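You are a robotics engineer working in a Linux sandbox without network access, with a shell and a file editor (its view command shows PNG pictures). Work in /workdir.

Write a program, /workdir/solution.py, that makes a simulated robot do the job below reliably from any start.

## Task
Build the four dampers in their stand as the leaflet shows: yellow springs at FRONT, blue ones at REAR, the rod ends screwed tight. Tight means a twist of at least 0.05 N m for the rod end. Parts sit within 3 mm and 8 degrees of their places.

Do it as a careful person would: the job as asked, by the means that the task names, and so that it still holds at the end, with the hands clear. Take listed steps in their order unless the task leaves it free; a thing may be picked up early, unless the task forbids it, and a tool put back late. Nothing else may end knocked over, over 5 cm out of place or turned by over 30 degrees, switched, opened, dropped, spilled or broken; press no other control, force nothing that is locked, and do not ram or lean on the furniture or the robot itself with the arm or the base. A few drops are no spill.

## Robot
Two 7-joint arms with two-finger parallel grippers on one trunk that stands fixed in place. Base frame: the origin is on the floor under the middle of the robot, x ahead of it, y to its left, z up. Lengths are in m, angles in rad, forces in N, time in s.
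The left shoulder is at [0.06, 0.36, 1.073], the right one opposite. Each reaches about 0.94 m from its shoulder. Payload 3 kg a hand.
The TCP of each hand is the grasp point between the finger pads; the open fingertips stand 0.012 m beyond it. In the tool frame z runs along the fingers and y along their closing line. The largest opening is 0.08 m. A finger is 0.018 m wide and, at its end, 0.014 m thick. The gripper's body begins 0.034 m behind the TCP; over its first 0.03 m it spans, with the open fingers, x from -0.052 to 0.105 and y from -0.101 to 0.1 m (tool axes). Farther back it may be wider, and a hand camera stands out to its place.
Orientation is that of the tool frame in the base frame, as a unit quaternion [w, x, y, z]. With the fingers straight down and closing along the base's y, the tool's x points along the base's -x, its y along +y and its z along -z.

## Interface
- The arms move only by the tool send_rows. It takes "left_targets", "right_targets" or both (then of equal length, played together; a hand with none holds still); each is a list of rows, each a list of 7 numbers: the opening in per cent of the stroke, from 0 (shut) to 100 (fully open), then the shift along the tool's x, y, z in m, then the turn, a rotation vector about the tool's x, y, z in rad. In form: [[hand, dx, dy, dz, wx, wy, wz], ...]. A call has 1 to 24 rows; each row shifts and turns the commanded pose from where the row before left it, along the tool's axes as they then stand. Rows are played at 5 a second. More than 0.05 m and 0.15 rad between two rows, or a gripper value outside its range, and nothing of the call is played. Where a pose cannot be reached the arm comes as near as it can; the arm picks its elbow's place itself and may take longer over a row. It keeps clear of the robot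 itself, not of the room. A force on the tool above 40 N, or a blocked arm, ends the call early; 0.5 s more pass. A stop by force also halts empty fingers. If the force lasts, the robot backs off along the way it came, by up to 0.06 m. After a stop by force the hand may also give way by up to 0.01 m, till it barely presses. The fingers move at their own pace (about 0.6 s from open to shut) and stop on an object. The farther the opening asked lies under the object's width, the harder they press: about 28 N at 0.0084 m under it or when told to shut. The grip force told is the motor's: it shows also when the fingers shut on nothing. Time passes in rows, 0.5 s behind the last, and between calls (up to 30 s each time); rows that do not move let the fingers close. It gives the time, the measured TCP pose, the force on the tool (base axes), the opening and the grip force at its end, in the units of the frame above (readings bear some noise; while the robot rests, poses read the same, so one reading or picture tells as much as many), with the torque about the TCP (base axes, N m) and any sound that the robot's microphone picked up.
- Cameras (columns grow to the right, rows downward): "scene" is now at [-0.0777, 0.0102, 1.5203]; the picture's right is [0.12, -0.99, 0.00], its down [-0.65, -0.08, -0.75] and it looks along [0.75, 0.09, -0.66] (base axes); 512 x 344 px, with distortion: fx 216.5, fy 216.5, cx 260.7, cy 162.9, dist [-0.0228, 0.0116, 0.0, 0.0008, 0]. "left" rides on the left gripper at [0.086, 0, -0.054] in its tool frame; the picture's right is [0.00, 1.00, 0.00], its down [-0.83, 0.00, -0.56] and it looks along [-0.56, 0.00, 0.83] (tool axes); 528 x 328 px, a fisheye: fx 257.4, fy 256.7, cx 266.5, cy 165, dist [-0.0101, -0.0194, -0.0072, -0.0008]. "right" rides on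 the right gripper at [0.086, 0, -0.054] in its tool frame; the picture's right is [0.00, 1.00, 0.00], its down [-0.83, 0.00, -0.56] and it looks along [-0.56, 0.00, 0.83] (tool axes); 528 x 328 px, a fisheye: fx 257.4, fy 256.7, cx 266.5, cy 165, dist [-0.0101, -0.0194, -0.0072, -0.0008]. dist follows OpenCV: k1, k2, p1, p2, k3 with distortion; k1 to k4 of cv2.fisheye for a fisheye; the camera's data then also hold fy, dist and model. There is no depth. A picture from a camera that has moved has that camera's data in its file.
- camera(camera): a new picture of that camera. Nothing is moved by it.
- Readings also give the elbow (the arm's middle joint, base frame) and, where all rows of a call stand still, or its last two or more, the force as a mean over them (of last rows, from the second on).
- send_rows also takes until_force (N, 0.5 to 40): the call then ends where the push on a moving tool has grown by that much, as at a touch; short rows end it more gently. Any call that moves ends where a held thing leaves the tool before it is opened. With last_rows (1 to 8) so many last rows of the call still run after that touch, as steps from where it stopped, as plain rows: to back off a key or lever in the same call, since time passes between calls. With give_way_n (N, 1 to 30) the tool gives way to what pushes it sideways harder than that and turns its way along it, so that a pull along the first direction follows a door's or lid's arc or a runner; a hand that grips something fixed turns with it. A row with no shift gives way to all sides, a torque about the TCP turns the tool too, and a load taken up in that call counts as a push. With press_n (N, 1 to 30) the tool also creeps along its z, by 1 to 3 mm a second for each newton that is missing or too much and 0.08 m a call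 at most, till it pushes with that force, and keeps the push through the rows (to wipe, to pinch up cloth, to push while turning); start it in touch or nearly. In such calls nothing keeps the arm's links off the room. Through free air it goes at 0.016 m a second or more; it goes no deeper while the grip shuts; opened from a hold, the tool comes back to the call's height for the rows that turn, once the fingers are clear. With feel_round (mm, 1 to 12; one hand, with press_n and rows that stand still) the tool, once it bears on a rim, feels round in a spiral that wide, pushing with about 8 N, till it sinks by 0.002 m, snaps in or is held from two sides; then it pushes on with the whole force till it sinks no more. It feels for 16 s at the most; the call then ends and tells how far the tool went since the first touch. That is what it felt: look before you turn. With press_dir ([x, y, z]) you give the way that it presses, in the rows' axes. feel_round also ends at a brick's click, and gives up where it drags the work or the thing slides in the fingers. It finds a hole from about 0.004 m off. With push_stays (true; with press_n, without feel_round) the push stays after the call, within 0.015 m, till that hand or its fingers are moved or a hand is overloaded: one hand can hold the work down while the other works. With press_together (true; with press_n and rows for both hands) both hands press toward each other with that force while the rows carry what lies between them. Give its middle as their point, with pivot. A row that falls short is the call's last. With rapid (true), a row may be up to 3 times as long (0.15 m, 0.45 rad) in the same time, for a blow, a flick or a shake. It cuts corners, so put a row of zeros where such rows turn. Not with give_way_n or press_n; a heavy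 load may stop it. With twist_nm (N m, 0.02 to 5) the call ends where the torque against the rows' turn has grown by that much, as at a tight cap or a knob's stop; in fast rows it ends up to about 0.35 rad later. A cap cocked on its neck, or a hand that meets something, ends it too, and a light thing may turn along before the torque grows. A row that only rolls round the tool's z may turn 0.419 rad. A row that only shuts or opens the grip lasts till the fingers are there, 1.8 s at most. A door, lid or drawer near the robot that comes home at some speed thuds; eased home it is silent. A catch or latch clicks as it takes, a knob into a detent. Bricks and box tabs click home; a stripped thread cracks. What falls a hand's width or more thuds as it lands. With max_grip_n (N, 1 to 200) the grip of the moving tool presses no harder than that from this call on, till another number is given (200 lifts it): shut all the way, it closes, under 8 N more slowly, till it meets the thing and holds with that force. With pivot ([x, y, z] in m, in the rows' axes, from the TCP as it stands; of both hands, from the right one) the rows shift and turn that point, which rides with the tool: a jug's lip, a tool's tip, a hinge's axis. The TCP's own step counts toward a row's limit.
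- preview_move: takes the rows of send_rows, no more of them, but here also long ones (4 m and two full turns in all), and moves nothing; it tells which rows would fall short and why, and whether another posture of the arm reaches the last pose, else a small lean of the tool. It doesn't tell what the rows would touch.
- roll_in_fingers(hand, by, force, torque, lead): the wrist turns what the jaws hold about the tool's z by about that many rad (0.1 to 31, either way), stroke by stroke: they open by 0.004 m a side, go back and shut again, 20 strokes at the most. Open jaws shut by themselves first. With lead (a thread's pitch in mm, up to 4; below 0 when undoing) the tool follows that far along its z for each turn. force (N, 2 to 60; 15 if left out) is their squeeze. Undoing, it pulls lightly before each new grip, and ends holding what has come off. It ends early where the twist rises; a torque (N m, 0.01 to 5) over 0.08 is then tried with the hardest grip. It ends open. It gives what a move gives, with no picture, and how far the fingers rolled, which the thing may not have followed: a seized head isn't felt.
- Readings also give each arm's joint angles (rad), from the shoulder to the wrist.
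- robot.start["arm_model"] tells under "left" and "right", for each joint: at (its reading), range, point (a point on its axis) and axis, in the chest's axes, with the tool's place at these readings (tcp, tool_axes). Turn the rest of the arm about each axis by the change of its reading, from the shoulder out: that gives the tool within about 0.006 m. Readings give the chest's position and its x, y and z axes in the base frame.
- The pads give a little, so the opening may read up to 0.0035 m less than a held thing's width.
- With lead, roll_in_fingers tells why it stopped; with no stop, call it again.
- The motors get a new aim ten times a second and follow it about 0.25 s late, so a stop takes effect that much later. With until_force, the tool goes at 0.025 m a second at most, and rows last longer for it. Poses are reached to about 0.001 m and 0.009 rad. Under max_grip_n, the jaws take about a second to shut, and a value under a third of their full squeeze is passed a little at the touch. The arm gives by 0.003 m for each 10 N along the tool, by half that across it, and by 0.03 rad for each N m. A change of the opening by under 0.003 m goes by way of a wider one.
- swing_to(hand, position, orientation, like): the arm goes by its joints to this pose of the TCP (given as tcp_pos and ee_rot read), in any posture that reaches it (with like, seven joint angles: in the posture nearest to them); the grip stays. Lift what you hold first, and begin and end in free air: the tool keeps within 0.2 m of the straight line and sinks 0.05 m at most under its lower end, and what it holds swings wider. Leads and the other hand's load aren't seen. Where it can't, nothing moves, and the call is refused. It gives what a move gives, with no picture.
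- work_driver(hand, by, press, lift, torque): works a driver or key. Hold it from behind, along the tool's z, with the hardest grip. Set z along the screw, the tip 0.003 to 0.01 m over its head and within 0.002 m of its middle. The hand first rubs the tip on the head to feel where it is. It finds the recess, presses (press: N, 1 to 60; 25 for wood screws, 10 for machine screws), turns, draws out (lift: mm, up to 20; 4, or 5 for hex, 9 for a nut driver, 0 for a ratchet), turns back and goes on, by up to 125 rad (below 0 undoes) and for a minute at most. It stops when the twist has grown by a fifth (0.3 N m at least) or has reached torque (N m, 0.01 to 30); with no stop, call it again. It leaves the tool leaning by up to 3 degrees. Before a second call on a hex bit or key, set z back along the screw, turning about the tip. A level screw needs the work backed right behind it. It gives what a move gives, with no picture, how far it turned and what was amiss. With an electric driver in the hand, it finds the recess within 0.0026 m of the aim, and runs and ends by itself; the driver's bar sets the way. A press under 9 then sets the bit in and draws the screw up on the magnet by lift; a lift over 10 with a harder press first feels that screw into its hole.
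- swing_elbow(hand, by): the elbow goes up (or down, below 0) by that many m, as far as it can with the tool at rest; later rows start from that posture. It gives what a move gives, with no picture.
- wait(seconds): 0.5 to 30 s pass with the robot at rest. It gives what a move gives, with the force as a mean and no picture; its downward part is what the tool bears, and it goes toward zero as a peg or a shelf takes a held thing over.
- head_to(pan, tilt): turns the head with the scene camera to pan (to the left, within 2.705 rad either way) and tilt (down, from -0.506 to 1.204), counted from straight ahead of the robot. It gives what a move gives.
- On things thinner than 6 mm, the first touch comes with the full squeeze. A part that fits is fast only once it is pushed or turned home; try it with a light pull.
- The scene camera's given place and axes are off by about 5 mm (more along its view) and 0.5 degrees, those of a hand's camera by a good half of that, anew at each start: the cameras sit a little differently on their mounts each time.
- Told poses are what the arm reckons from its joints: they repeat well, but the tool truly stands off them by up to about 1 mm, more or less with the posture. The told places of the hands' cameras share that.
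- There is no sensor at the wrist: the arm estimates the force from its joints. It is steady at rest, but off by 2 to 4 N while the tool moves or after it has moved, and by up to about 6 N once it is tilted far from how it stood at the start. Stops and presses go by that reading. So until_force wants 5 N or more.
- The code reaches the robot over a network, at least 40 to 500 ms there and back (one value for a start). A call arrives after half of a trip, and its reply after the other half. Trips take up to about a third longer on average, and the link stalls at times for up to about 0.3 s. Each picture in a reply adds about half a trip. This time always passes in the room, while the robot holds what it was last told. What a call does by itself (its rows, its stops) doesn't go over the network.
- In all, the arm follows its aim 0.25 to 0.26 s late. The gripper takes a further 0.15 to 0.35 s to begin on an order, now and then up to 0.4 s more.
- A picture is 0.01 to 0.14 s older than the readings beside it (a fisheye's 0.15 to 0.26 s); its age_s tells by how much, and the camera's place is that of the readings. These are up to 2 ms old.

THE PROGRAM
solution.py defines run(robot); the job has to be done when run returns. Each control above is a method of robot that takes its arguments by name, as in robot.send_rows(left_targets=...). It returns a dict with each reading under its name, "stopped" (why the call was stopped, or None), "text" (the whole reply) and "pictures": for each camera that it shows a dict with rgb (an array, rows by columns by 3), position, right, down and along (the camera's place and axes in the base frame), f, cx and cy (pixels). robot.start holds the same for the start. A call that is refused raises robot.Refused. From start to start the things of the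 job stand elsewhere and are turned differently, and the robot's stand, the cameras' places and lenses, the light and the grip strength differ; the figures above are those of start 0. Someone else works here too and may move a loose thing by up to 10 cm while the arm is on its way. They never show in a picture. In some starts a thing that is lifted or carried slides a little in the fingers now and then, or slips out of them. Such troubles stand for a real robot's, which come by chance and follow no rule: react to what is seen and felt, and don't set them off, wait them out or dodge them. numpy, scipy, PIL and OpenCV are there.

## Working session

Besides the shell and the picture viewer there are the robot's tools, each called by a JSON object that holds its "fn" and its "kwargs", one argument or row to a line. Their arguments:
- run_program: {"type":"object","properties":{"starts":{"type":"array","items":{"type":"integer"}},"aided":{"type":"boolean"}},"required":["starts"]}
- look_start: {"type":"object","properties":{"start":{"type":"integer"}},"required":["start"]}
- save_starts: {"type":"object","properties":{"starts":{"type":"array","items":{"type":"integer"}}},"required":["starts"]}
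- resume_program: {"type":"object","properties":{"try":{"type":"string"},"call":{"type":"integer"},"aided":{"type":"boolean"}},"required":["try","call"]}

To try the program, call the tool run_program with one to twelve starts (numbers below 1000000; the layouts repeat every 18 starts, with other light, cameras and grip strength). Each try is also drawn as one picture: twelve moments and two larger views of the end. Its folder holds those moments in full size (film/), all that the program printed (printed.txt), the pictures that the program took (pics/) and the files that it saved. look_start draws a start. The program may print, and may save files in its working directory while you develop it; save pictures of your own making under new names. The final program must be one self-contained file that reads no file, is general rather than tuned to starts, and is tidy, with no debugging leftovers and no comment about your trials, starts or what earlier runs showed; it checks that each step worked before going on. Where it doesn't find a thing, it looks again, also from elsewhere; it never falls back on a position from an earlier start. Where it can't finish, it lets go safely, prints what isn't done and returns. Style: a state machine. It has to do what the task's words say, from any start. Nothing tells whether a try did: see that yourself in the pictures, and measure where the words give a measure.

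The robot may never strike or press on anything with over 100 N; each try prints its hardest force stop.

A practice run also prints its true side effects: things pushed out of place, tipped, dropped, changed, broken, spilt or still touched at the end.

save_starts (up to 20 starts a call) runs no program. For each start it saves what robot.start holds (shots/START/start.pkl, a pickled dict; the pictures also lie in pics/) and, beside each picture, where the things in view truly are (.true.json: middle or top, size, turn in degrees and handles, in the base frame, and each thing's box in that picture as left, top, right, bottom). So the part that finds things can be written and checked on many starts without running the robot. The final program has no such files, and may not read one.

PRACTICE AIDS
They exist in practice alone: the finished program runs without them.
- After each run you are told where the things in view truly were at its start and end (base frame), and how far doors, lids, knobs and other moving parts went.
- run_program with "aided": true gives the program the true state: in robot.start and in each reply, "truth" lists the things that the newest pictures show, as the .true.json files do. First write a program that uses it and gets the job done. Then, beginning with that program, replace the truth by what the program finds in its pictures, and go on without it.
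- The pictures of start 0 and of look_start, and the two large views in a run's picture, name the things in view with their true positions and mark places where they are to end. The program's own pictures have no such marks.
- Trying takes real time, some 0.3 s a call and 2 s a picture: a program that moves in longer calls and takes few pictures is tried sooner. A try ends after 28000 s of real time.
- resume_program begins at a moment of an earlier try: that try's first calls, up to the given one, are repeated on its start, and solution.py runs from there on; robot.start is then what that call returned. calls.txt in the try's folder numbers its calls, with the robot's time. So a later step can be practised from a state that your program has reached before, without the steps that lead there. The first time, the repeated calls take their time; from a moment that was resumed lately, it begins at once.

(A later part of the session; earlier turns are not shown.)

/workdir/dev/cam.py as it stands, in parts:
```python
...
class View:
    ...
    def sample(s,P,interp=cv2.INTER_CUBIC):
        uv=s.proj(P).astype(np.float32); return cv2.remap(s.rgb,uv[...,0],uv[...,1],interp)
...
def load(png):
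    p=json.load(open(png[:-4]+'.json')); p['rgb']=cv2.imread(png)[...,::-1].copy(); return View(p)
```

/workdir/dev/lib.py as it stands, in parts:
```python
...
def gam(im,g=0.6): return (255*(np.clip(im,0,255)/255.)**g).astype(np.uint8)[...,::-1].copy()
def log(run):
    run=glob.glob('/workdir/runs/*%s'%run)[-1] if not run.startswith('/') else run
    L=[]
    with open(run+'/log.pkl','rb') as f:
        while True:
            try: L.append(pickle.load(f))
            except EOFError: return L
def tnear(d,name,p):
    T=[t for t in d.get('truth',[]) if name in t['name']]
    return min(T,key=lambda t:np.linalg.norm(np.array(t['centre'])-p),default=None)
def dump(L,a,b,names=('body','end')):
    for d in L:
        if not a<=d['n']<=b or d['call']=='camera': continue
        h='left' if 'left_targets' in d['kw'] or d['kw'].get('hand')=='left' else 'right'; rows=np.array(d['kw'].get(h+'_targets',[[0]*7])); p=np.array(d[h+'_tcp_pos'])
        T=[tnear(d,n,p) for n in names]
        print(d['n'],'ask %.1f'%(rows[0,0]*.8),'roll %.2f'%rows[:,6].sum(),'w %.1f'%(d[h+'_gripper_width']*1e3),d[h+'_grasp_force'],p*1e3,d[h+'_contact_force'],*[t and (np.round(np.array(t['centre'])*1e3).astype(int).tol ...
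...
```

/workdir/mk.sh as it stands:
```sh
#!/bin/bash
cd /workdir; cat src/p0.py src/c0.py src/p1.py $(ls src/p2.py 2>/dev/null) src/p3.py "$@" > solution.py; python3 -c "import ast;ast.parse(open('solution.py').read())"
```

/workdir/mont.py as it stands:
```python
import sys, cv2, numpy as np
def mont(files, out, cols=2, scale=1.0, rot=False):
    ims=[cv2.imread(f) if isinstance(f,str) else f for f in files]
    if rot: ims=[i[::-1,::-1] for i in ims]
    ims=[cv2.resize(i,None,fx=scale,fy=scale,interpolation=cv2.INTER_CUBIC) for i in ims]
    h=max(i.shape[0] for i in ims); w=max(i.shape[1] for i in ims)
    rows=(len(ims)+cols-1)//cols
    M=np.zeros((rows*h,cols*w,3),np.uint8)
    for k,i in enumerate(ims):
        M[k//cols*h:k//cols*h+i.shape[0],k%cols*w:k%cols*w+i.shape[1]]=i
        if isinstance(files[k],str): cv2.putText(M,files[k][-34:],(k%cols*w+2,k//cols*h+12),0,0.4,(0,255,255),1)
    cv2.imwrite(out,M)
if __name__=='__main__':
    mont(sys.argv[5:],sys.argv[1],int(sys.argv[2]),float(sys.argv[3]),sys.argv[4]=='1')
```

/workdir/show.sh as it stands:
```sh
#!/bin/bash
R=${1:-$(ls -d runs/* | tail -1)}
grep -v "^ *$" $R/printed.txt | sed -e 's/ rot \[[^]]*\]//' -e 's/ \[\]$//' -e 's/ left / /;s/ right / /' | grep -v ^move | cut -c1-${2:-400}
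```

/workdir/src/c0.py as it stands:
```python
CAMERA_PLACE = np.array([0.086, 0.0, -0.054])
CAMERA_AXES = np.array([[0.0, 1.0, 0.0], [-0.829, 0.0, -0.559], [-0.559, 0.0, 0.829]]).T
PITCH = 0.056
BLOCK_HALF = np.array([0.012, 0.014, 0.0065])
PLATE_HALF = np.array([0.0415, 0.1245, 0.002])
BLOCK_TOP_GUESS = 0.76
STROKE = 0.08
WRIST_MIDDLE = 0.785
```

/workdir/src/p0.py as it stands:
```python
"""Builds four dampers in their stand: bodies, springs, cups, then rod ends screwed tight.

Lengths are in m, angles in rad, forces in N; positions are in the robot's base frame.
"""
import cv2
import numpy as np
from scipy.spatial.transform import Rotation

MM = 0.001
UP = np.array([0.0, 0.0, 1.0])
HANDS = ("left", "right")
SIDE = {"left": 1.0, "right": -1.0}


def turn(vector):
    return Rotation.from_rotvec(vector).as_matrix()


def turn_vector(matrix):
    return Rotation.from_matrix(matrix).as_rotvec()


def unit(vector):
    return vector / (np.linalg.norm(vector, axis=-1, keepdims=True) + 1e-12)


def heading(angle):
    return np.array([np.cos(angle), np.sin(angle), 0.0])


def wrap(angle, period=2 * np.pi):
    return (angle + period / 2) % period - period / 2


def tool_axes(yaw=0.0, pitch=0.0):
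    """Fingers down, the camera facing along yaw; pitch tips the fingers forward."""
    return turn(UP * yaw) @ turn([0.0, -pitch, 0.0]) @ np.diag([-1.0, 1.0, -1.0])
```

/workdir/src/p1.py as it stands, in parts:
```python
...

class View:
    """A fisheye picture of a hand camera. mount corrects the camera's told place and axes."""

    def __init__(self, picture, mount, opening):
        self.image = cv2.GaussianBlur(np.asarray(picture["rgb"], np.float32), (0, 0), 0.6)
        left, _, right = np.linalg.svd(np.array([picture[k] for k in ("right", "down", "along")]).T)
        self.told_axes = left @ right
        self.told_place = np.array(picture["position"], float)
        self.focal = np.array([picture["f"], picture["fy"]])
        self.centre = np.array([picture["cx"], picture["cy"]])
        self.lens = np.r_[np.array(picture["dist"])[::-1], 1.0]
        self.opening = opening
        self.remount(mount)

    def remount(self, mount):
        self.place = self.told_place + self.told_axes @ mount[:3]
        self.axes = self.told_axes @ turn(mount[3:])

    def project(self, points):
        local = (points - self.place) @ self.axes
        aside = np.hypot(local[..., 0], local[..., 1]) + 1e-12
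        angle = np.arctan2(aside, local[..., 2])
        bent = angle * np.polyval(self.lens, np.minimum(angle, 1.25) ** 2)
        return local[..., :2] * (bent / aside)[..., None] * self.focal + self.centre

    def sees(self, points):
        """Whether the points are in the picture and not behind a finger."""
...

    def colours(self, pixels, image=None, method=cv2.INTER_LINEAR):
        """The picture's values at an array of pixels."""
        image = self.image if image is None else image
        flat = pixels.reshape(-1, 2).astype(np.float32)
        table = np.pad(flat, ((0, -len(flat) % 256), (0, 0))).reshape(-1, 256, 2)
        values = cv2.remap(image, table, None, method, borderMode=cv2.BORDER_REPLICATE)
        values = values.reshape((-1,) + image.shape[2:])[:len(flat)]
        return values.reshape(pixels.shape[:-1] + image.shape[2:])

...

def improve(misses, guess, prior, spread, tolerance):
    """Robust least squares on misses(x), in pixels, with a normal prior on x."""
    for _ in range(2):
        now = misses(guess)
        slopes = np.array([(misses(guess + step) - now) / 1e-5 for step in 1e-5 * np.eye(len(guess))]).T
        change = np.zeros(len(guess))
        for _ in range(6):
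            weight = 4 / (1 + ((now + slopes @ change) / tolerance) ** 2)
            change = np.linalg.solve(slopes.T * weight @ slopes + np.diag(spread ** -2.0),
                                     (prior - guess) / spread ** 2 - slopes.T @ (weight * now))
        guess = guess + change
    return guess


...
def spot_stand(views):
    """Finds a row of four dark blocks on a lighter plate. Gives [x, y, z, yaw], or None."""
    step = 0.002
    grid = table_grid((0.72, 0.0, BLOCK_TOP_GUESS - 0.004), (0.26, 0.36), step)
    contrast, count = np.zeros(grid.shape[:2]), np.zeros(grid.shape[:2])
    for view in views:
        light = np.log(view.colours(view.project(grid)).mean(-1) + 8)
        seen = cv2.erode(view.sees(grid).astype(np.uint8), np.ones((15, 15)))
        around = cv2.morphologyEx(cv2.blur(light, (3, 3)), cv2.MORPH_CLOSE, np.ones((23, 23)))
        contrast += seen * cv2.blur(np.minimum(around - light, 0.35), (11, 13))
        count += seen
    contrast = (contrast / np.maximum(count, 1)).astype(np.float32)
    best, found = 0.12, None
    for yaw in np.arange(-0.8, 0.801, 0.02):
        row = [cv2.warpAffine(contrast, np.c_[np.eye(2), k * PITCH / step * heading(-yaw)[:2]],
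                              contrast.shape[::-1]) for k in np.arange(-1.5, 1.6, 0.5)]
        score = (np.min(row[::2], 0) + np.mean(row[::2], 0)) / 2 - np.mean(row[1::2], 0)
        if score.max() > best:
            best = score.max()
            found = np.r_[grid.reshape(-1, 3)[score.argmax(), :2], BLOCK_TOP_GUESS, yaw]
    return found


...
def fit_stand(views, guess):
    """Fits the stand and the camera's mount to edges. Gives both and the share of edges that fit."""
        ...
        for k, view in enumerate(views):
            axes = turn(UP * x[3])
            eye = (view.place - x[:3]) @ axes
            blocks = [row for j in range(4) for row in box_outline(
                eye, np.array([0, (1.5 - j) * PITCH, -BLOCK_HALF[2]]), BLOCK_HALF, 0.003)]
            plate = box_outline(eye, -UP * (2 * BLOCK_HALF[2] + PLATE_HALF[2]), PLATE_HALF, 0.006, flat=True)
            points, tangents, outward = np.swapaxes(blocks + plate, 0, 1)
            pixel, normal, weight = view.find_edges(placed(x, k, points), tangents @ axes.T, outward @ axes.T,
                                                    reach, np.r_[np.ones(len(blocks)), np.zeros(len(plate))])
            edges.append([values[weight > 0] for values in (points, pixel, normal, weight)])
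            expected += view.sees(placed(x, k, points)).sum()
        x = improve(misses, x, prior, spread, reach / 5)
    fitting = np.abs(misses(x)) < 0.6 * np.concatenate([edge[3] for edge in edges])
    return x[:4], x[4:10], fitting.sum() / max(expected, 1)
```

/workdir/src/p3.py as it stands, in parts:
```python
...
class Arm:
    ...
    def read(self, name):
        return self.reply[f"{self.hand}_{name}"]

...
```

```bash
cd /workdir && ./show.sh | sed 's/; the commanded.*//'
```

```text
8.5 9.5 8.9 7.8 7.6 9.3 8.6 9.1 8.2
9 8.6 8.9 10.1 10.1 10.1 9.9 9.9 9.9
9.5 9.5 8.9 10.1 10.1 10.1 10.1 10.1 10.1
10 10.1 10.1 10.1 10.1 10.1 10.1 10.1 10.1
11 11.0 11.0 11.0 11.0 11.0 11.0 11.0 11.0
step 0.2 8.0/0.1 [dt 0.9 8.0/0.1 8.0/0.1] [dt 0.9 8.0/0.0 8.0/0.0] [dt 0.9 8.0/0.0 8.0/0.0]
step 0.2 8.0/0.1 [dt 0.9 8.0/0.0 8.0/0.1] [dt 0.9 8.0/0.0 8.0/0.1] [dt 0.8 8.0/0.1 8.0/0.1]
step 0.4 8.0/0.0 [dt 1.0 8.0/0.0 8.0/0.1] [dt 0.9 8.0/0.1 8.0/0.1] [dt 1.4 10.1/0.1 10.1/0.1]
step 0.4 8.2/0.0 [dt 0.9 8.2/0.0 8.2/0.1] [dt 0.9 8.2/0.0 8.2/0.0] [dt 1.5 10.3/0.0 10.3/0.0]
step 0.8 8.6/0.0 [dt 0.9 8.6/0.1 8.6/0.0] [dt 1.4 10.4/0.1 10.4/0.2] [dt 1.7 11.6/0.0 11.6/0.0]
step 0.8 8.9/0.0 [dt 0.9 8.9/0.1 8.9/0.0] [dt 1.7 10.8/0.1 10.8/0.0] [dt 0.8 10.8/0.0 10.8/0.0]
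step 1.5 9.9/0.0 [dt 0.9 9.9/0.0 9.9/0.1] [dt 1.7 12.0/0.1 12.0/0.0] [dt 1.6 13.9/0.0 13.9/0.0]
step 1.5 9.9/0.0 [dt 0.9 9.9/0.1 9.9/0.1] [dt 1.6 11.8/0.0 11.8/0.1] [dt 1.5 13.9/0.1 13.9/0.1]
9 9.7/0.1 8.9/0.1* 9.1/0.7 9.3/1.0
10 10.1/0.1 10.3/0.5 10.3/0.3 10.3/1.0
9 9.9/0.1 8.2/0.1* 8.6/0.1 8.6/1.0
10 10.3/0.0 9.7/0.1* 9.9/0.7 10.1/0.9
9 9.3/0.0 9.5/0.0* 8.7/0.0* 9.1/0.4
10 9.7/0.0 10.1/0.3 10.1/0.3 10.1/0.6
9 9.3/0.2 8.6/0.1* 8.9/0.9 8.9/0.5
10 9.3/0.0 9.5/0.1 9.7/0.2 9.7/1.0
9 8.6/0.0 8.7/0.6 8.7/1.1 8.9/0.5
10 8.9/0.0 9.3/0.4 9.3/0.8 9.3/0.8
9 10.1/0.2 ask 10.6 10.1/0.0 10.3/0.2 10.4/0.5 10.4/0.6
10 10.1/0.0 ask 10.6 10.1/0.0 10.3/0.6 10.3/0.4 10.4/0.8
9 10.1/0.0 ask 10.6 10.1/0.1 10.3/1.0 10.3/0.3 10.3/0.8
10 10.1/0.1 ask 10.6 10.1/0.1 10.3/0.4 10.3/0.5 10.4/0.5
9 10.1/0.1 ask 10.6 10.1/0.1 10.3/0.1 10.3/0.5 10.4/0.7
10 10.1/0.0 ask 10.6 10.1/0.1 10.3/0.2 10.3/0.1 10.4/0.9
9 10.1/0.0 ask 10.6 10.1/0.0 10.3/0.3 10.3/0.6 10.3/0.6
10 10.1/0.1 ask 10.6 10.1/0.1 10.3/0.6 10.3/0.6 10.4/0.6
9 10.1/0.0 ask 10.6 10.1/0.1 10.3/0.2 10.3/1.0 10.4/0.9
10 10.1/0.0 ask 10.6 10.1/0.0 10.3/0.4 10.3/0.3 10.4/0.1
```

```bash
cd /workdir && python3 - <<'E'
exec(open('dev/lib.py').read())
D={}
for r in ['022_start1','022_start2']+['023_start%d'%k for k in range(3,9)]+['024_start1','024_start2','024_start9']:
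    L=log(r); P=[]; last=None
    for d in L:
        if d['call']=='camera': d['last']={k:v for k,v in last.items() if k not in('truth','text','kw')}; P.append(d)
        else: last=d
    M={}
    for h in HANDS:
        V=[View(d['pic'],np.zeros(6),d['opening']) for d in P if d['tag']=='stand' and d['kw']['camera']==h]
        S,M[h],q=fit_stand(V,np.array([0.765,0.035,0.7605,0]))
    D[r]=(P,M)
pickle.dump(D,open('tmp/data.pkl','wb'))
ims=[]
for r,(P,M) in D.items():
    if r in('024_start1','024_start2'): continue
    S=[d for d in P if d['tag']=='survey']
    ims+=[gam(S[k]['pic']['rgb'],0.7)[::-1,::-1][:250,50:480].copy() for k in (1,4)]
mont(ims,'tmp/a.png',4,1.1)
E
```

```text
(no output)
```

View /workdir/tmp/a.png

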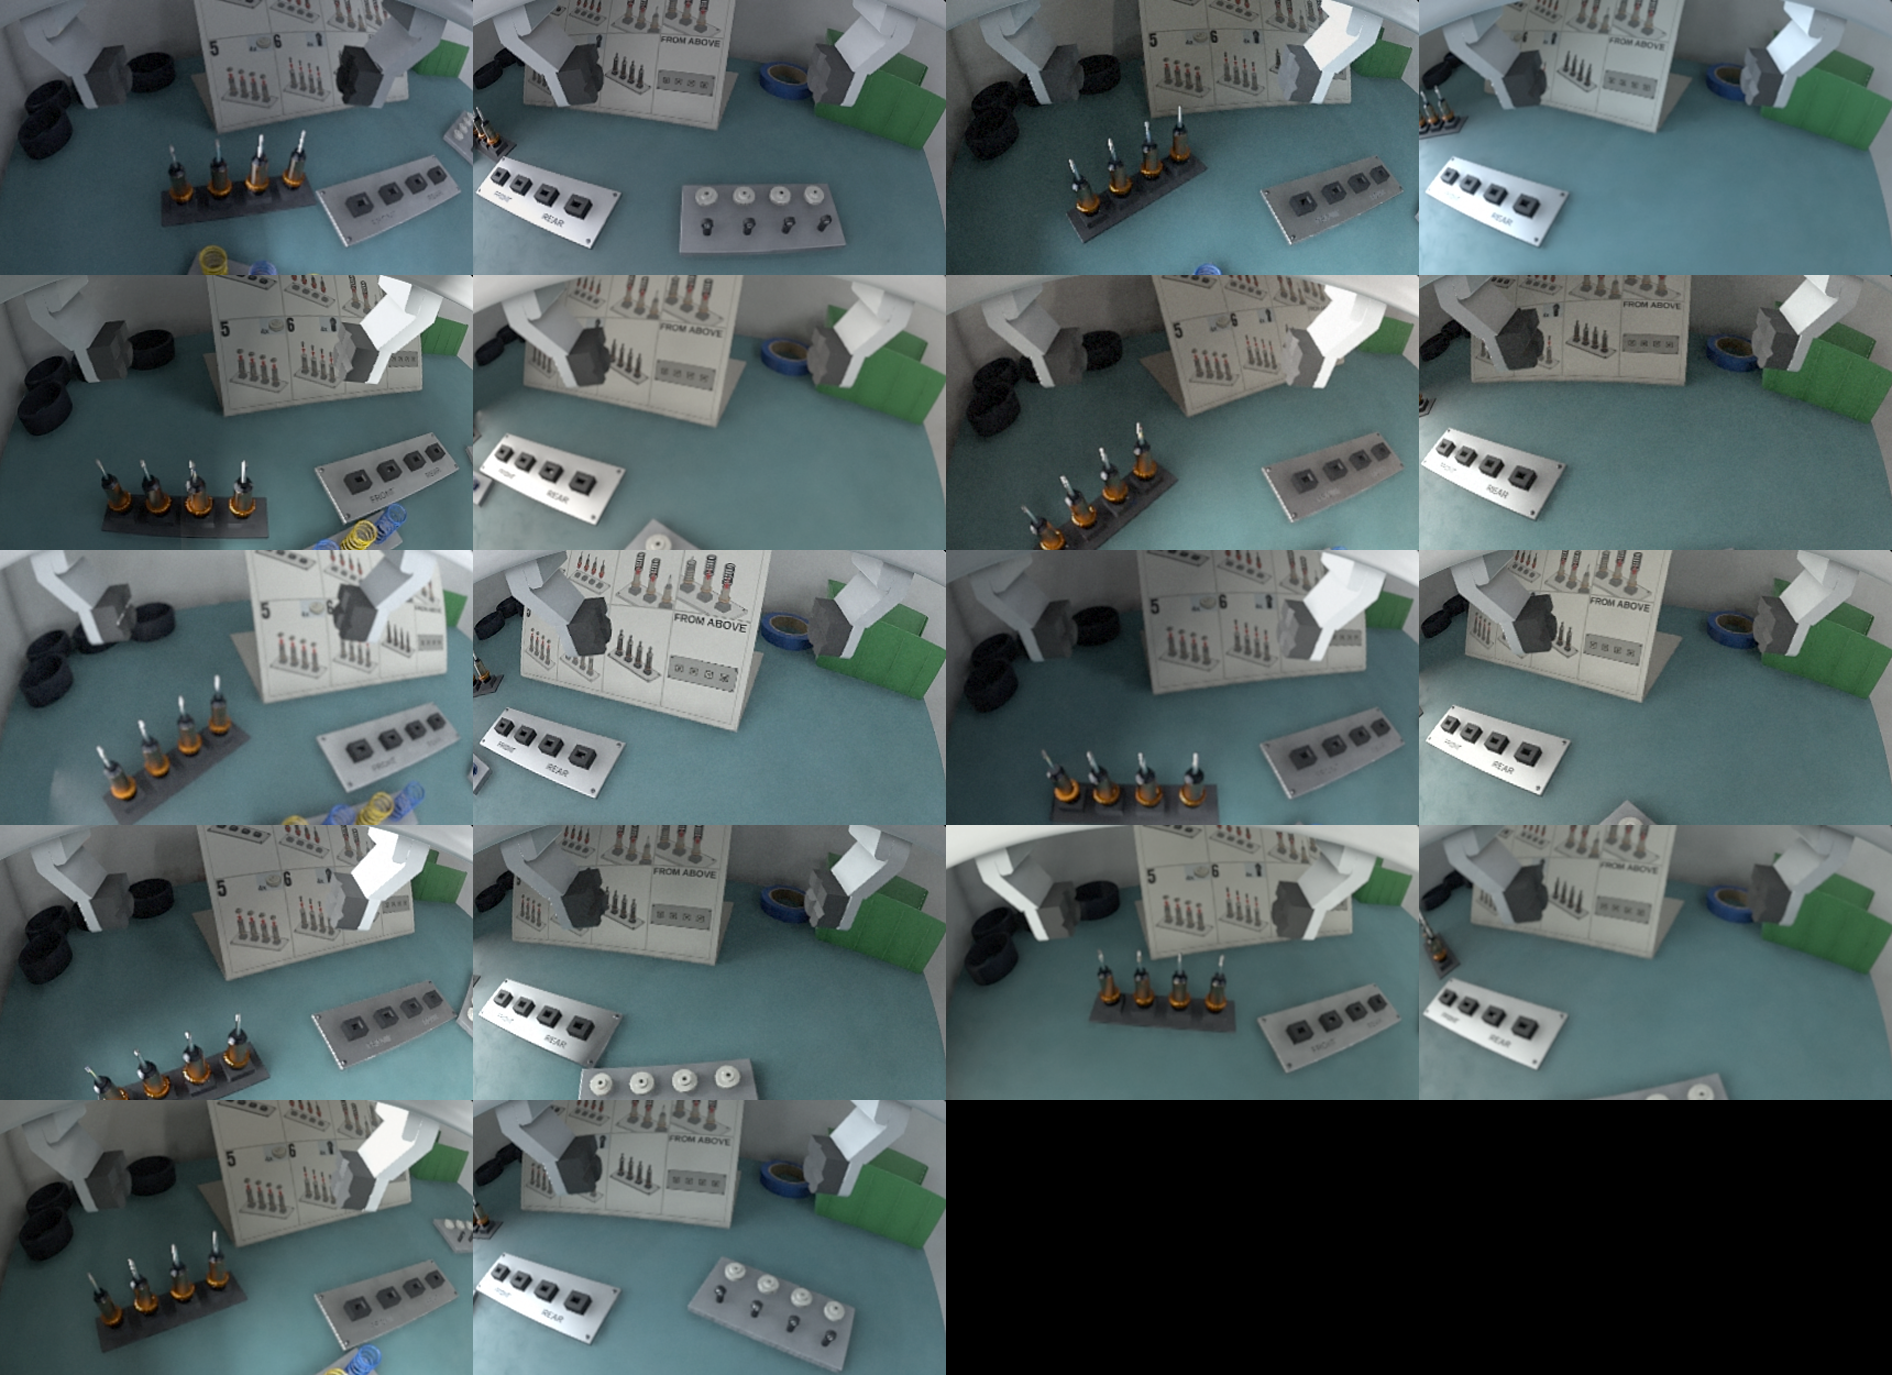

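```bash
cd /workdir && cat > src/p2.py <<'E'
# ---------------------------------------------------------------- the parts

class Part:
    """A part of some kind with its foot at a place. Its z runs from foot to top, its y across the flats."""

    def __init__(self, kind, foot, axes=np.eye(3)):
        self.kind, self.foot, self.axes = kind, foot, axes
        self.shape = np.array(SHAPES[kind]) * [MM, MM, MM, 1, 1]
        self.length = max(z + (half if axis == 2 else radius) for z, radius, half, axis, _ in self.shape)
        self.match = 0.0

    def at(self, height):
        return self.foot + height * self.axes[:, 2]

    def lean(self):
        return np.arccos(np.clip(self.axes[2, 2], -1, 1))

    def yaw(self):
        return np.arctan2(self.axes[1, 0], self.axes[0, 0])

    def crossed(self, points, eye, beyond=False):
        """For each cylinder, whether it meets the lines of sight before the points, or beyond them."""
        start, ray = (points - self.foot) @ self.axes, (eye - points) @ self.axes * (-1 if beyond else 1) + 1e-12
        hits = []
        for z, radius, half, axis, _ in self.shape:
            axis, place = int(axis), start - z * UP
            flat, course = np.delete(place, axis, 1), np.delete(ray, axis, 1)
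            speed = (course ** 2).sum(1)
            nearest = -(flat * course).sum(1) / speed
            chord = np.sqrt(np.maximum(nearest ** 2 - ((flat ** 2).sum(1) - radius ** 2) / speed, 0))
            middle, span = -place[:, axis] / ray[:, axis], np.abs(half / ray[:, axis])
            hits.append(np.maximum(np.maximum(nearest - chord, middle - span), 0)
                        < np.minimum(nearest + chord, middle + span))
        return np.array(hits)

    def outline(self, eye, step=0.0015):
        """Points, tangents, outward directions and colours along the outline as seen from eye."""
        pieces = []
        for z, radius, half, axis, colour in self.shape:
            centre, along = self.at(z), self.axes[:, int(axis)]
            height = (eye - centre) @ along
            toward = eye - centre - height * along
            graze = np.arccos(min(radius / np.linalg.norm(toward), 1))
            plane = unit(np.array([toward, np.cross(along, toward)]))
            for sign in (-1, 1):
                rise = middles(-half, half, 2 * half / step)[:, None] * along
                out = np.array([np.cos(graze), sign * np.sin(graze)]) @ plane
                pieces.append(np.broadcast_arrays(centre + radius * out + rise, along, out, colour))
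                arc = (graze, 2 * np.pi - graze) if sign * height > half else (-graze, graze)
                angles = middles(*arc, (arc[1] - arc[0]) * radius / step)
                out = np.c_[np.cos(angles), np.sin(angles)] @ plane
                pieces.append(np.broadcast_arrays(centre + radius * out + sign * half * along,
                                                  np.cross(along, out), out + sign * along, colour))
        points, tangents, outward, colours = np.concatenate(pieces, 1)
        beside = points + 0.0003 * outward
        alike = self.shape[:, 4:] == colours[:, 0]
        shown = ~(self.crossed(beside, eye) | self.crossed(beside, eye, beyond=True) & alike).any(0)
        return points[shown], tangents[shown], outward[shown], colours[shown, 0].astype(int)


E
cat >> src/p0.py <<'E'
def middles(low, high, count):
    """The middles of about count equal pieces of a range."""
    count = max(int(count), 1)
    return low + (np.arange(count) + 0.5) * (high - low) / count


E
cat >> src/c0.py <<'E'
BLACK, WHITE, ORANGE, YELLOW, BLUE, METAL = range(6)
# Each part as cylinders: height of the middle, radius, half length (mm), axis (1 is y, 2 is z), colour.
SHAPES = {
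    "body": [(5.5, 5.5, 3.5, 1, BLACK), (16, 10.6, 5, 2, BLACK), (23.75, 13, 2.25, 2, ORANGE),
             (43, 8.6, 17, 2, METAL), (63.75, 5.5, 3.75, 2, BLACK), (82.25, 1.9, 14.75, 2, WHITE)],
    "yellow spring": [(26, 11.8, 26, 2, YELLOW)],
    "blue spring": [(26, 11.8, 26, 2, BLUE)],
    "cup": [(6.5, 12.5, 2.5, 2, WHITE), (11, 6, 2, 2, WHITE)],
    "rod end": [(6.5, 4.5, 6.5, 2, BLACK), (19.5, 6.5, 3.25, 1, BLACK)],
}


E
cat >> dev/lib.py <<'E'
KIND={'damper body':'body','damper spring':'yellow spring','spring cup':'cup','rod end':'rod end'}
def tpart(t):
    p=Part(KIND[t['name']],np.array(t['centre']),turn(UP*np.radians(t['yaw']))); p.foot=p.foot-UP*p.length/2; return p
def zoom(v,parts,size=300,half=None,g=0.7,txt=''):
    p=parts[0]; P=p.outline(v.place)[0]; px=v.project(P); c=(px.max(0)+px.min(0))/2; half=half or (px.max(0)-px.min(0)).max()*0.65; s=size/2/half
    M=np.array([[-s,0,size/2+s*c[0]],[0,-s,size/2+s*c[1]]]); im=gam(cv2.warpAffine(v.image,M,(size,size),flags=cv2.INTER_CUBIC),g)
    for p,col in zip(parts,[(0,0,255),(0,255,0),(255,0,255),(255,255,0)]*4):
        for q in v.project(p.outline(v.place)[0])@M[:,:2].T+M[:,2]: cv2.circle(im,tuple(np.round(q).astype(int).tolist()),1,col,-1)
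    cv2.putText(im,txt,(2,12),0,0.4,(0,255,255)); return im
def data(): return pickle.load(open('/workdir/tmp/data.pkl','rb'))
def view(d,M): return View(d['pic'],M[d['kw']['camera']],d['opening'])
E
python3 - <<'E'
exec(open('dev/lib.py').read())
D=data(); ims=[]
for r,tags in (('023_start3',('hover body 1','above body 1','release body 1','hover spring 0','above spring 0','release spring 0')),('023_start6',('hover cup 1','grasp cup 1','above cup 1','release cup 1','hover end 1','above end 1'))):
    P,M=D[r]
    for tag in tags:
        d=[d for d in P if d['tag']==tag][0]; h=d['kw']['camera']; p=tpart(tnear(d,{'spring':'damper spring'}.get(tag.split()[1],tag.split()[1]),d['last'][h+'_tcp_pos']))
        ims.append(zoom(view(d,M),[p],400,txt=tag))
mont(ims,'tmp/a.png',4)
E
```

```text
(no output)
```

View /workdir/tmp/a.png

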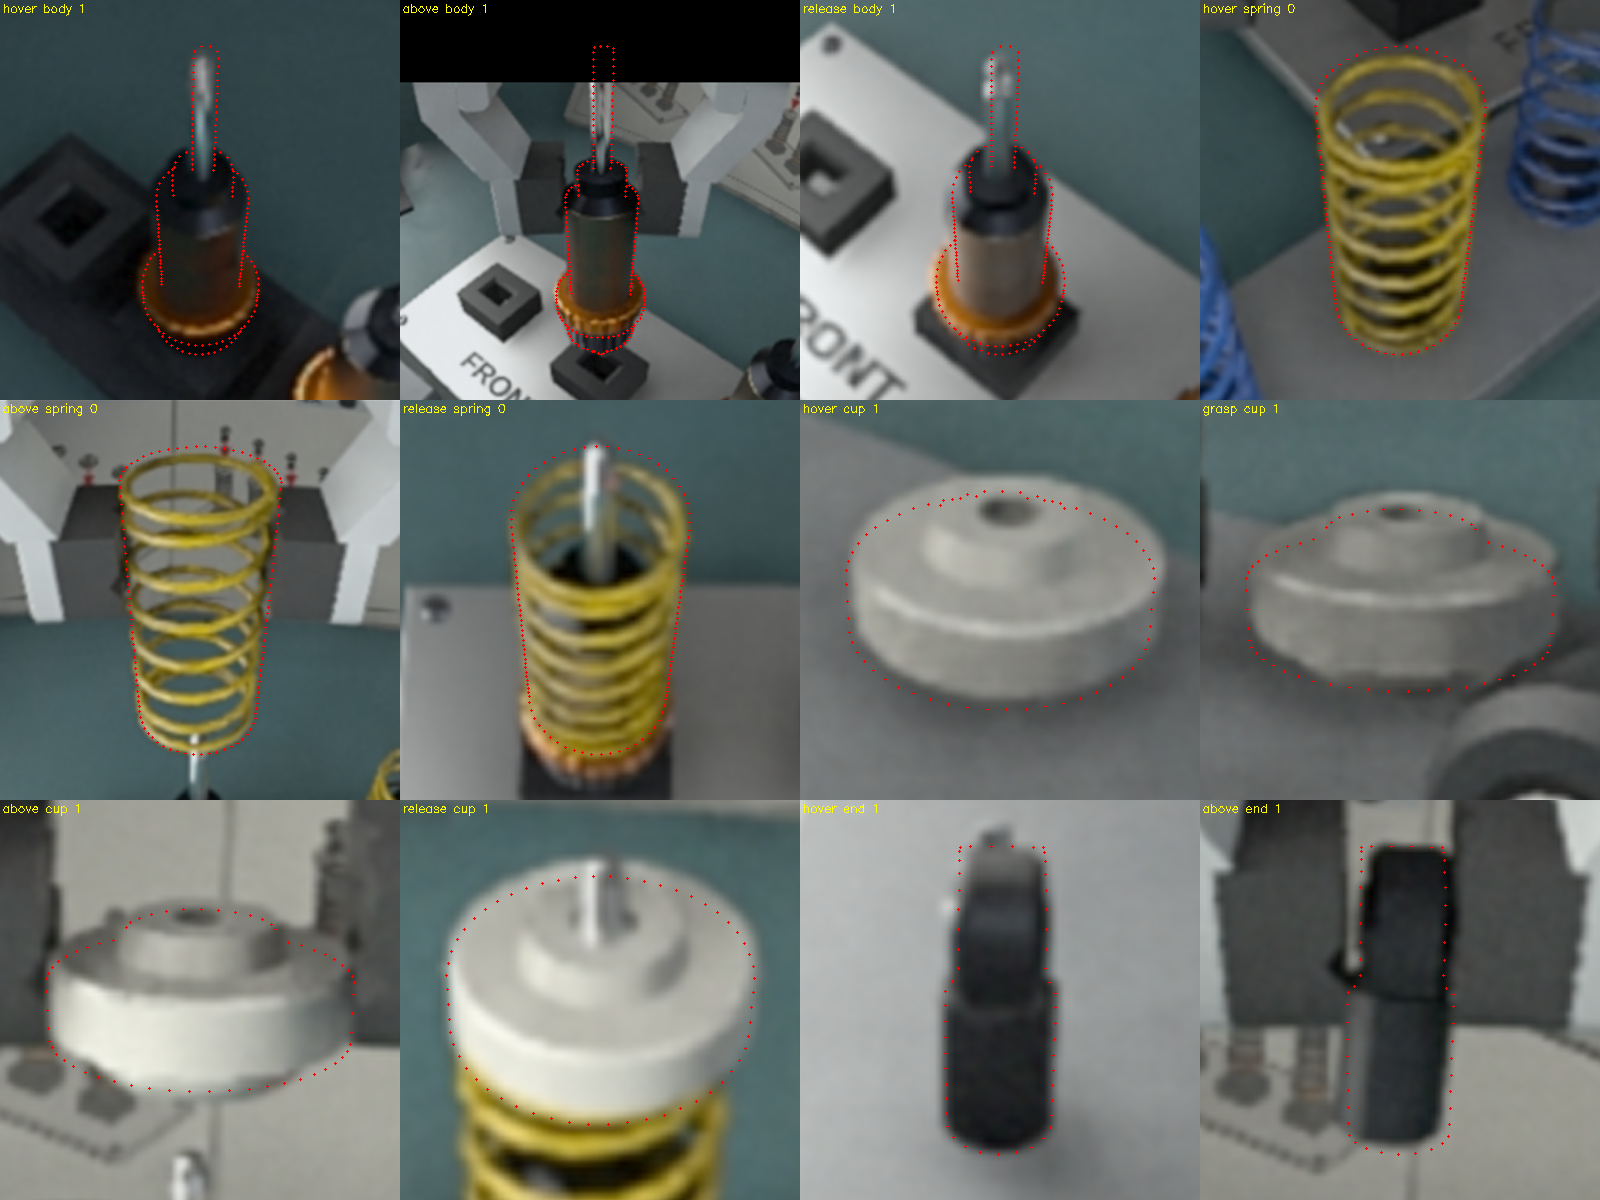

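```bash
cd /workdir && python3 - <<'E'
s=open('src/p1.py').read()
s=s.replace('''        self.opening = opening
        self.remount(mount)
''','''        self.opening = opening
        self.remount(mount)
        self.maps = colour_maps(self.image)
''')
s=s.replace('''class View:''','''def colour_maps(image):
    """For each of the parts' colours, a picture of how much each pixel is like it."""
    light = np.log(image.mean(-1) + 8)
    red, green, blue = np.moveaxis(image / (image.sum(-1, keepdims=True) + 30), -1, 0)
    tints = (red - green - 0.05, green - blue - np.abs(red - green) - 0.03, blue - green - 0.06)
    return [-light, light, *(np.clip(6 * tint, 0, 1) for tint in tints), light]


class View:''')
a=s.index('    def colours('); b=s.index('def improve')
s=s[:a]+'''    def sample(self, pixels, colours, method=cv2.INTER_LINEAR):
        """The colour maps at an array of pixels; colours is one colour, or one for each row."""
        colours = np.broadcast_to(colours, len(pixels))
        values = np.zeros(pixels.shape[:2], np.float32)
        for colour in np.unique(colours):
            values[colours == colour] = cv2.remap(self.maps[colour], pixels[colours == colour].astype(np.float32),
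                                                  None, method, borderMode=cv2.BORDER_REPLICATE)
        return values

    def edge_pixels(self, points, tangents, outward):
        """Where edge points lie in the picture, and the outward normals there."""
        pixel = self.project(points)
        along = self.project(points + 1e-4 * tangents) - pixel
        normal = unit(np.c_[-along[:, 1], along[:, 0]])
        normal[((self.project(points + 1e-4 * outward) - pixel) * normal).sum(1) < 0] *= -1
        return pixel, normal

    def find_edges(self, points, tangents, outward, colours, reach):
        """Looks across the expected edges for the end of their colours. Gives pixels, normals and weights."""
        pixel, normal = self.edge_pixels(points, tangents, outward)
        offsets = np.arange(-reach - 1, reach + 1.01, 0.25)
        line = self.sample(pixel[:, None] + offsets[:, None] * normal[:, None], colours, cv2.INTER_CUBIC)
        if colours[0] in (YELLOW, BLUE):  # close the gaps between a spring's coils
            line = np.maximum.accumulate(cv2.dilate(line, np.ones((5, 1)))[:, ::-1], 1)[:, ::-1]
        slope = line[:, :-4] - line[:, 4:]
        slope[colours == METAL] = np.abs(slope[colours == METAL])
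        before, middle, after = slope[:, :-2], slope[:, 1:-1], slope[:, 2:]
        peaks = middle * ((middle >= before) & (middle >= after))
        best = np.arange(len(pixel)), peaks.argmax(1)
        bend = np.minimum(before[best] - 2 * middle[best] + after[best], -1e-9)
        shift = offsets[3:-3][best[1]] + np.clip((before[best] - after[best]) / bend / 8, -0.25, 0.25)
        weight = self.sees(points) * (peaks[best] > 0.025) * np.minimum(peaks[best] / 0.1, 1)
        return pixel + shift[:, None] * normal, normal, weight


'''+s[b:]
s=s.replace("reach, np.r_[np.ones(len(blocks)), np.zeros(len(plate))])","np.array([BLACK] * len(blocks) + [METAL] * len(plate)), reach)")
s=s.replace("light = np.log(view.colours(view.project(grid)).mean(-1) + 8)","light = view.sample(view.project(grid), WHITE)")
open('src/p1.py','w').write(s)
s=open('src/c0.py').read()
s=s.replace('(43, 8.6, 17, 2, METAL), (63.75, 5.5, 3.75, 2, BLACK), (82.25, 1.9, 14.75, 2, WHITE)','(42, 8.6, 16, 2, METAL), (62.5, 5.5, 4.5, 2, BLACK), (81.5, 1.8, 14.5, 2, WHITE)').replace('(26, 11.8, 26,','(26, 11.7, 25.4,').replace('(6.5, 12.5, 2.5, 2, WHITE), (11, 6, 2, 2, WHITE)','(6.8, 12.5, 2.8, 2, WHITE), (11.5, 6, 2, 2, WHITE)')
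open('src/c0.py','w').write(s)
E
cat >> src/p2.py <<'E'
def outline_match(views, part, shifts):
    """For each shift of the part, how much of its outline the views show, from 0 to 1."""
    total, seen = np.zeros(len(shifts)), 0.0
    for view in views:
        points, tangents, outward, colours = part.outline(view.place, 0.0025)
        pixel, normal = view.edge_pixels(points, tangents, outward)
        middle = part.at(part.length / 2)
        pixels = pixel[:, None] + view.project(middle + shifts) - view.project(middle)
        inner, outer = (view.sample(pixels + side * normal[:, None], colours) for side in (-1.8, 1.8))
        if colours[0] in (YELLOW, BLUE):
            inner, outer = cv2.dilate(inner, np.ones((3, 1))), cv2.dilate(outer, np.ones((3, 1)))
        contrast = np.tanh((inner - outer) / 0.15)
        contrast[colours == METAL] **= 2
        shown = view.sees(points)
        total += shown @ contrast / len(points)
        seen += shown.mean()
    return total / max(seen, 0.6)


def best_match(views, parts, shifts):
    """The best of these parts at the best of these shifts."""
    matches = np.array([outline_match(views, part, shifts) for part in parts])
    which, where = np.unravel_index(matches.argmax(), matches.shape)
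    return Part(parts[which].kind, parts[which].foot + shifts[where], parts[which].axes, matches.max())


def fit_part(views, part, spread, frame=np.eye(3), pivot=0.0):
    """Fits a part to edges. spread says how far it may shift and turn in frame, about a height on its axis."""
    centre = part.at(pivot)

    def moved(x, points):
        return centre + frame @ x[:3] + (points - centre) @ turn(frame @ x[3:]).T

    def misses(x):
        return np.concatenate([((view.project(moved(x, points)) - pixel) * normal).sum(1) * weight
                               for view, points, pixel, normal, weight in edges]) / 2

    x, found = np.zeros(6), part
    for reach in (4, 3, 2, 1.5):
        edges = []
        for view in views:
            outline = found.outline(view.place)
            points = part.foot + (outline[0] - found.foot) @ found.axes @ part.axes.T
            edges.append((view, points, *view.find_edges(*outline, reach)))
        x = improve(misses, x, np.zeros(6), np.maximum(spread, 1e-6), reach / 8)
        found = Part(part.kind, moved(x, part.foot), turn(frame @ x[3:]) @ part.axes)
    found.match = outline_match(views, found, np.zeros((1, 3)))[0]
    return found


def shifts_within(half, step, frame=np.eye(3)):
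    """A grid of shifts that fills a box."""
    ticks = [np.arange(-round(h / step), round(h / step) + 1) * step for h in half]
    return np.stack(np.meshgrid(*ticks, indexing="ij"), -1).reshape(-1, 3) @ frame.T


E
sed -i 's/def __init__(self, kind, foot, axes=np.eye(3)):/def __init__(self, kind, foot, axes=np.eye(3), match=0.0):/; s/self.kind, self.foot, self.axes = kind, foot, axes$/self.kind, self.foot, self.axes, self.match = kind, foot, axes, match/; /^        self.match = 0.0/d' src/p2.py
cat > dev/v1.py <<'E'
exec(open('/workdir/dev/lib.py').read())
D=data(); rng=np.random.default_rng(0); NM={'spring':'damper spring'}; bad=[]
for kind in ('body','spring','cup','end'):
  for use in (('hover',),('grasp',),('hover','grasp'),('release',)):
    E=[]
    for r,(P,M) in D.items():
      for k in range(4):
        ds=[[d for d in P if d['tag']=='%s %s %d'%(u,kind,k)] for u in use]
        if not all(ds): continue
        ds=[d[-1] for d in ds]; d=ds[-1]; h=d['kw']['camera']; t=tnear(d,NM.get(kind,kind),d['last'][h+'_tcp_pos']); p=tpart(t)
        if t['tilt']>1 or np.linalg.norm((p.foot-d['last'][h+'_tcp_pos'])[:2])>0.005: continue
        V=[view(d,M) for d in ds]; f=p.foot+np.r_[rng.uniform(-4,4,2),0]*MM
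        q=best_match(V,[Part(n,f,p.axes) for n in ([p.kind] if kind!='spring' else ['yellow spring','blue spring'])],shifts_within((0.007,0.007,0),0.0007))
        q=fit_part(V,q,np.array([0.003,0.003,0.0002,0.003,0.003,0.1]))
        e=(q.foot-p.foot)*1e3; E.append(np.r_[e,np.degrees(wrap(q.yaw()-p.yaw())),q.match])
        if np.abs(e).max()>1.8: bad.append(zoom(V[0],[q],250,txt='%s %s %s'%(r[-4:],d['tag'],np.round(e,1))))
    E=np.array(E); print(kind,use,len(E),'mean',E.mean(0),'sd',E.std(0),'max',np.abs(E).max(0)[:4],'minmatch %.2f'%E[:,4].min())
print(len(bad))
if bad: mont(bad[:18],'tmp/a.png',6)
E
time python3 dev/v1.py
```

```text
body ('hover',) 44 mean [ 0.59 -0.14  0.02 -0.11  0.83] sd [0.87 0.9  0.01 0.94 0.05] max [2.39 2.1  0.04 6.04] minmatch 0.74
body ('grasp',) 44 mean [ 2.39 -0.44  0.04  0.54  0.7 ] sd [1.23 1.08 0.03 4.84 0.08] max [ 5.05  3.1   0.08 11.53] minmatch 0.49
body ('hover', 'grasp') 44 mean [ 1.05 -0.26  0.05  1.4   0.75] sd [0.93 0.9  0.03 6.5  0.05] max [ 3.19  2.18  0.1  11.65] minmatch 0.60
body ('release',) 42 mean [ 1.36 -0.72  0.01  0.01  0.65] sd [1.9  1.37 0.01 0.02 0.05] max [6.05 3.75 0.03 0.06] minmatch 0.55
spring ('hover',) 44 mean [ 0.24  0.2  -0.05  0.69  0.99] sd [0.87 0.78 0.05 2.66 0.04] max [2.19 2.12 0.14 7.43] minmatch 0.75
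spring ('grasp',) 44 mean [ 0.93  0.17 -0.02  0.08  0.97] sd [0.76 0.84 0.1  1.52 0.09] max [3.08 2.19 0.23 5.26] minmatch 0.38
spring ('hover', 'grasp') 44 mean [ 0.54  0.16 -0.03 -0.01  0.98] sd [0.81 0.74 0.08 3.74 0.05] max [ 2.57  2.04  0.25 13.52] minmatch 0.66
spring ('release',) 41 mean [-0.05 -0.01 -0.    0.51  1.  ] sd [0.83 0.51 0.04 1.98 0.01] max [1.8  1.07 0.09 7.16] minmatch 0.97
cup ('hover',) 44 mean [1.46 0.12 0.08 0.15 0.95] sd [0.76 0.8  0.02 2.35 0.04] max [3.43 2.38 0.12 6.76] minmatch 0.81
cup ('grasp',) 44 mean [3.03 0.15 0.07 0.15 0.75] sd [1.56 1.33 0.03 0.79 0.2 ] max [6.57 3.72 0.15 4.21] minmatch 0.28
cup ('hover', 'grasp') 44 mean [ 1.99  0.1   0.16 -0.24  0.82] sd [0.92 0.77 0.06 5.68 0.15] max [ 5.32  1.69  0.28 12.54] minmatch 0.42
cup ('release',) 42 mean [ 0.92  0.6   0.05 -0.17  0.96] sd [0.62 0.83 0.01 2.08 0.07] max [2.36 2.81 0.08 6.22] minmatch 0.66
end ('hover',) 44 mean [ 0.33 -0.72  0.   -0.5   0.92] sd [0.43 1.28 0.01 1.98 0.05] max [1.33 3.41 0.04 4.48] minmatch 0.81
end ('grasp',) 44 mean [ 0.5  -1.49  0.01 -0.04  0.84] sd [0.64 1.61 0.03 2.07 0.13] max [1.94 5.09 0.1  6.62] minmatch 0.39
end ('hover', 'grasp') 44 mean [ 0.28 -1.02  0.02 -0.53  0.88] sd [0.57 1.38 0.03 1.81 0.07] max [1.57 4.23 0.1  4.36] minmatch 0.67
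end ('release',) 42 mean [ 1.35  0.51 -0.    0.5   0.86] sd [0.91 0.61 0.01 2.17 0.11] max [3.42 1.95 0.03 7.99] minmatch 0.56
212
real	0m21.770s
user	0m20.691s
sys	0m0.508s
```

```bash
cd /workdir && cat > dev/v2.py <<'E'
exec(open('/workdir/dev/lib.py').read())
D=data(); NM={'spring':'damper spring'}; ims=[]
for kind in ('body','spring','cup','end'):
  for where in ('tray','stand'):
    E=[]
    for r,(P,M) in D.items():
        if r[:3]=='024' and r[-1] in '12': continue
        tag='grasp %s 3'%kind if where=='tray' else 'release %s 0'%kind
        if kind=='body': tag='grasp body 0' if where=='tray' else 'release body 3'
        if kind=='spring': tag='grasp spring 2' if where=='tray' else 'release spring 1'
        d=[d for d in P if d['tag']==tag][0]; h=d['kw']['camera']; t=tnear(d,NM.get(kind,kind),d['last'][h+'_tcp_pos']); p=tpart(t); c=np.array(t['centre'])
        ds=[e for e in P if e['kw']['camera']==h and kind in e['tag'] and tnear(e,t['name'],c) and np.linalg.norm(tnear(e,t['name'],c)['centre']-c)<0.0011 and np.linalg.norm(e['pic']['position']-c)<0.19 and not e['tag'].startswith(('insert','grasp'))]
        V=[view(e,M) for e in ds]
        if len(V)<2: continue
        q=best_match(V,[Part(n,p.foot,p.axes) for n in ([p.kind] if kind!='spring' else ['yellow spring','blue spring'])],shifts_within((0.003,0.003,0.001),0.0007))
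        q=fit_part(V,q,np.array([0.003,0.003,0.003,0.003,0.003,0.1]))
        E.append(np.r_[(q.foot-p.foot)[:2]*1e3,q.foot[2]*1e3,len(V),q.match])
        if r==('023_start3' if h=='left' else '023_start6'): ims+=[zoom(v,[q],330,txt=kind+where) for v in (V[0],V[-1])]
    E=np.array(E); print(kind,where,'true foot %.1f'%(p.foot[2]*1e3),len(E),'mean',E.mean(0),'sd',E.std(0))
mont(ims,'tmp/a.png',4)
E
time python3 dev/v2.py
```

```text
body tray true foot 745.0 9 mean [ -0.36   0.21 747.4    2.33   0.84] sd [0.8  0.73 1.64 0.67 0.04]
body stand true foot 749.0 9 mean [ -0.13   0.26 750.76   3.33   0.67] sd [0.84 0.61 0.28 1.49 0.04]
spring tray true foot 752.3 9 mean [  0.19   0.29 752.49   3.56   0.95] sd [0.65 0.75 0.5  0.68 0.04]
spring stand true foot 778.3 9 mean [ -0.42   0.15 778.61   7.33   0.99] sd [0.63 0.53 0.28 0.67 0.01]
cup tray true foot 751.2 9 mean [ -0.19   0.23 752.99   3.67   0.95] sd [0.35 0.8  0.43 0.47 0.03]
cup stand true foot 825.2 9 mean [ -0.96   0.04 827.37   5.     0.91] sd [0.7  0.96 0.56 0.   0.06]
end tray true foot 752.0 9 mean [  0.11  -0.72 752.34   2.44   0.95] sd [0.58 1.18 1.1  0.68 0.04]
end stand true foot 843.0 9 mean [  0.94   0.99 843.61   5.     0.63] sd [0.95 0.75 0.39 0.   0.12]
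real	0m7.286s
user	0m6.636s
sys	0m0.558s
```

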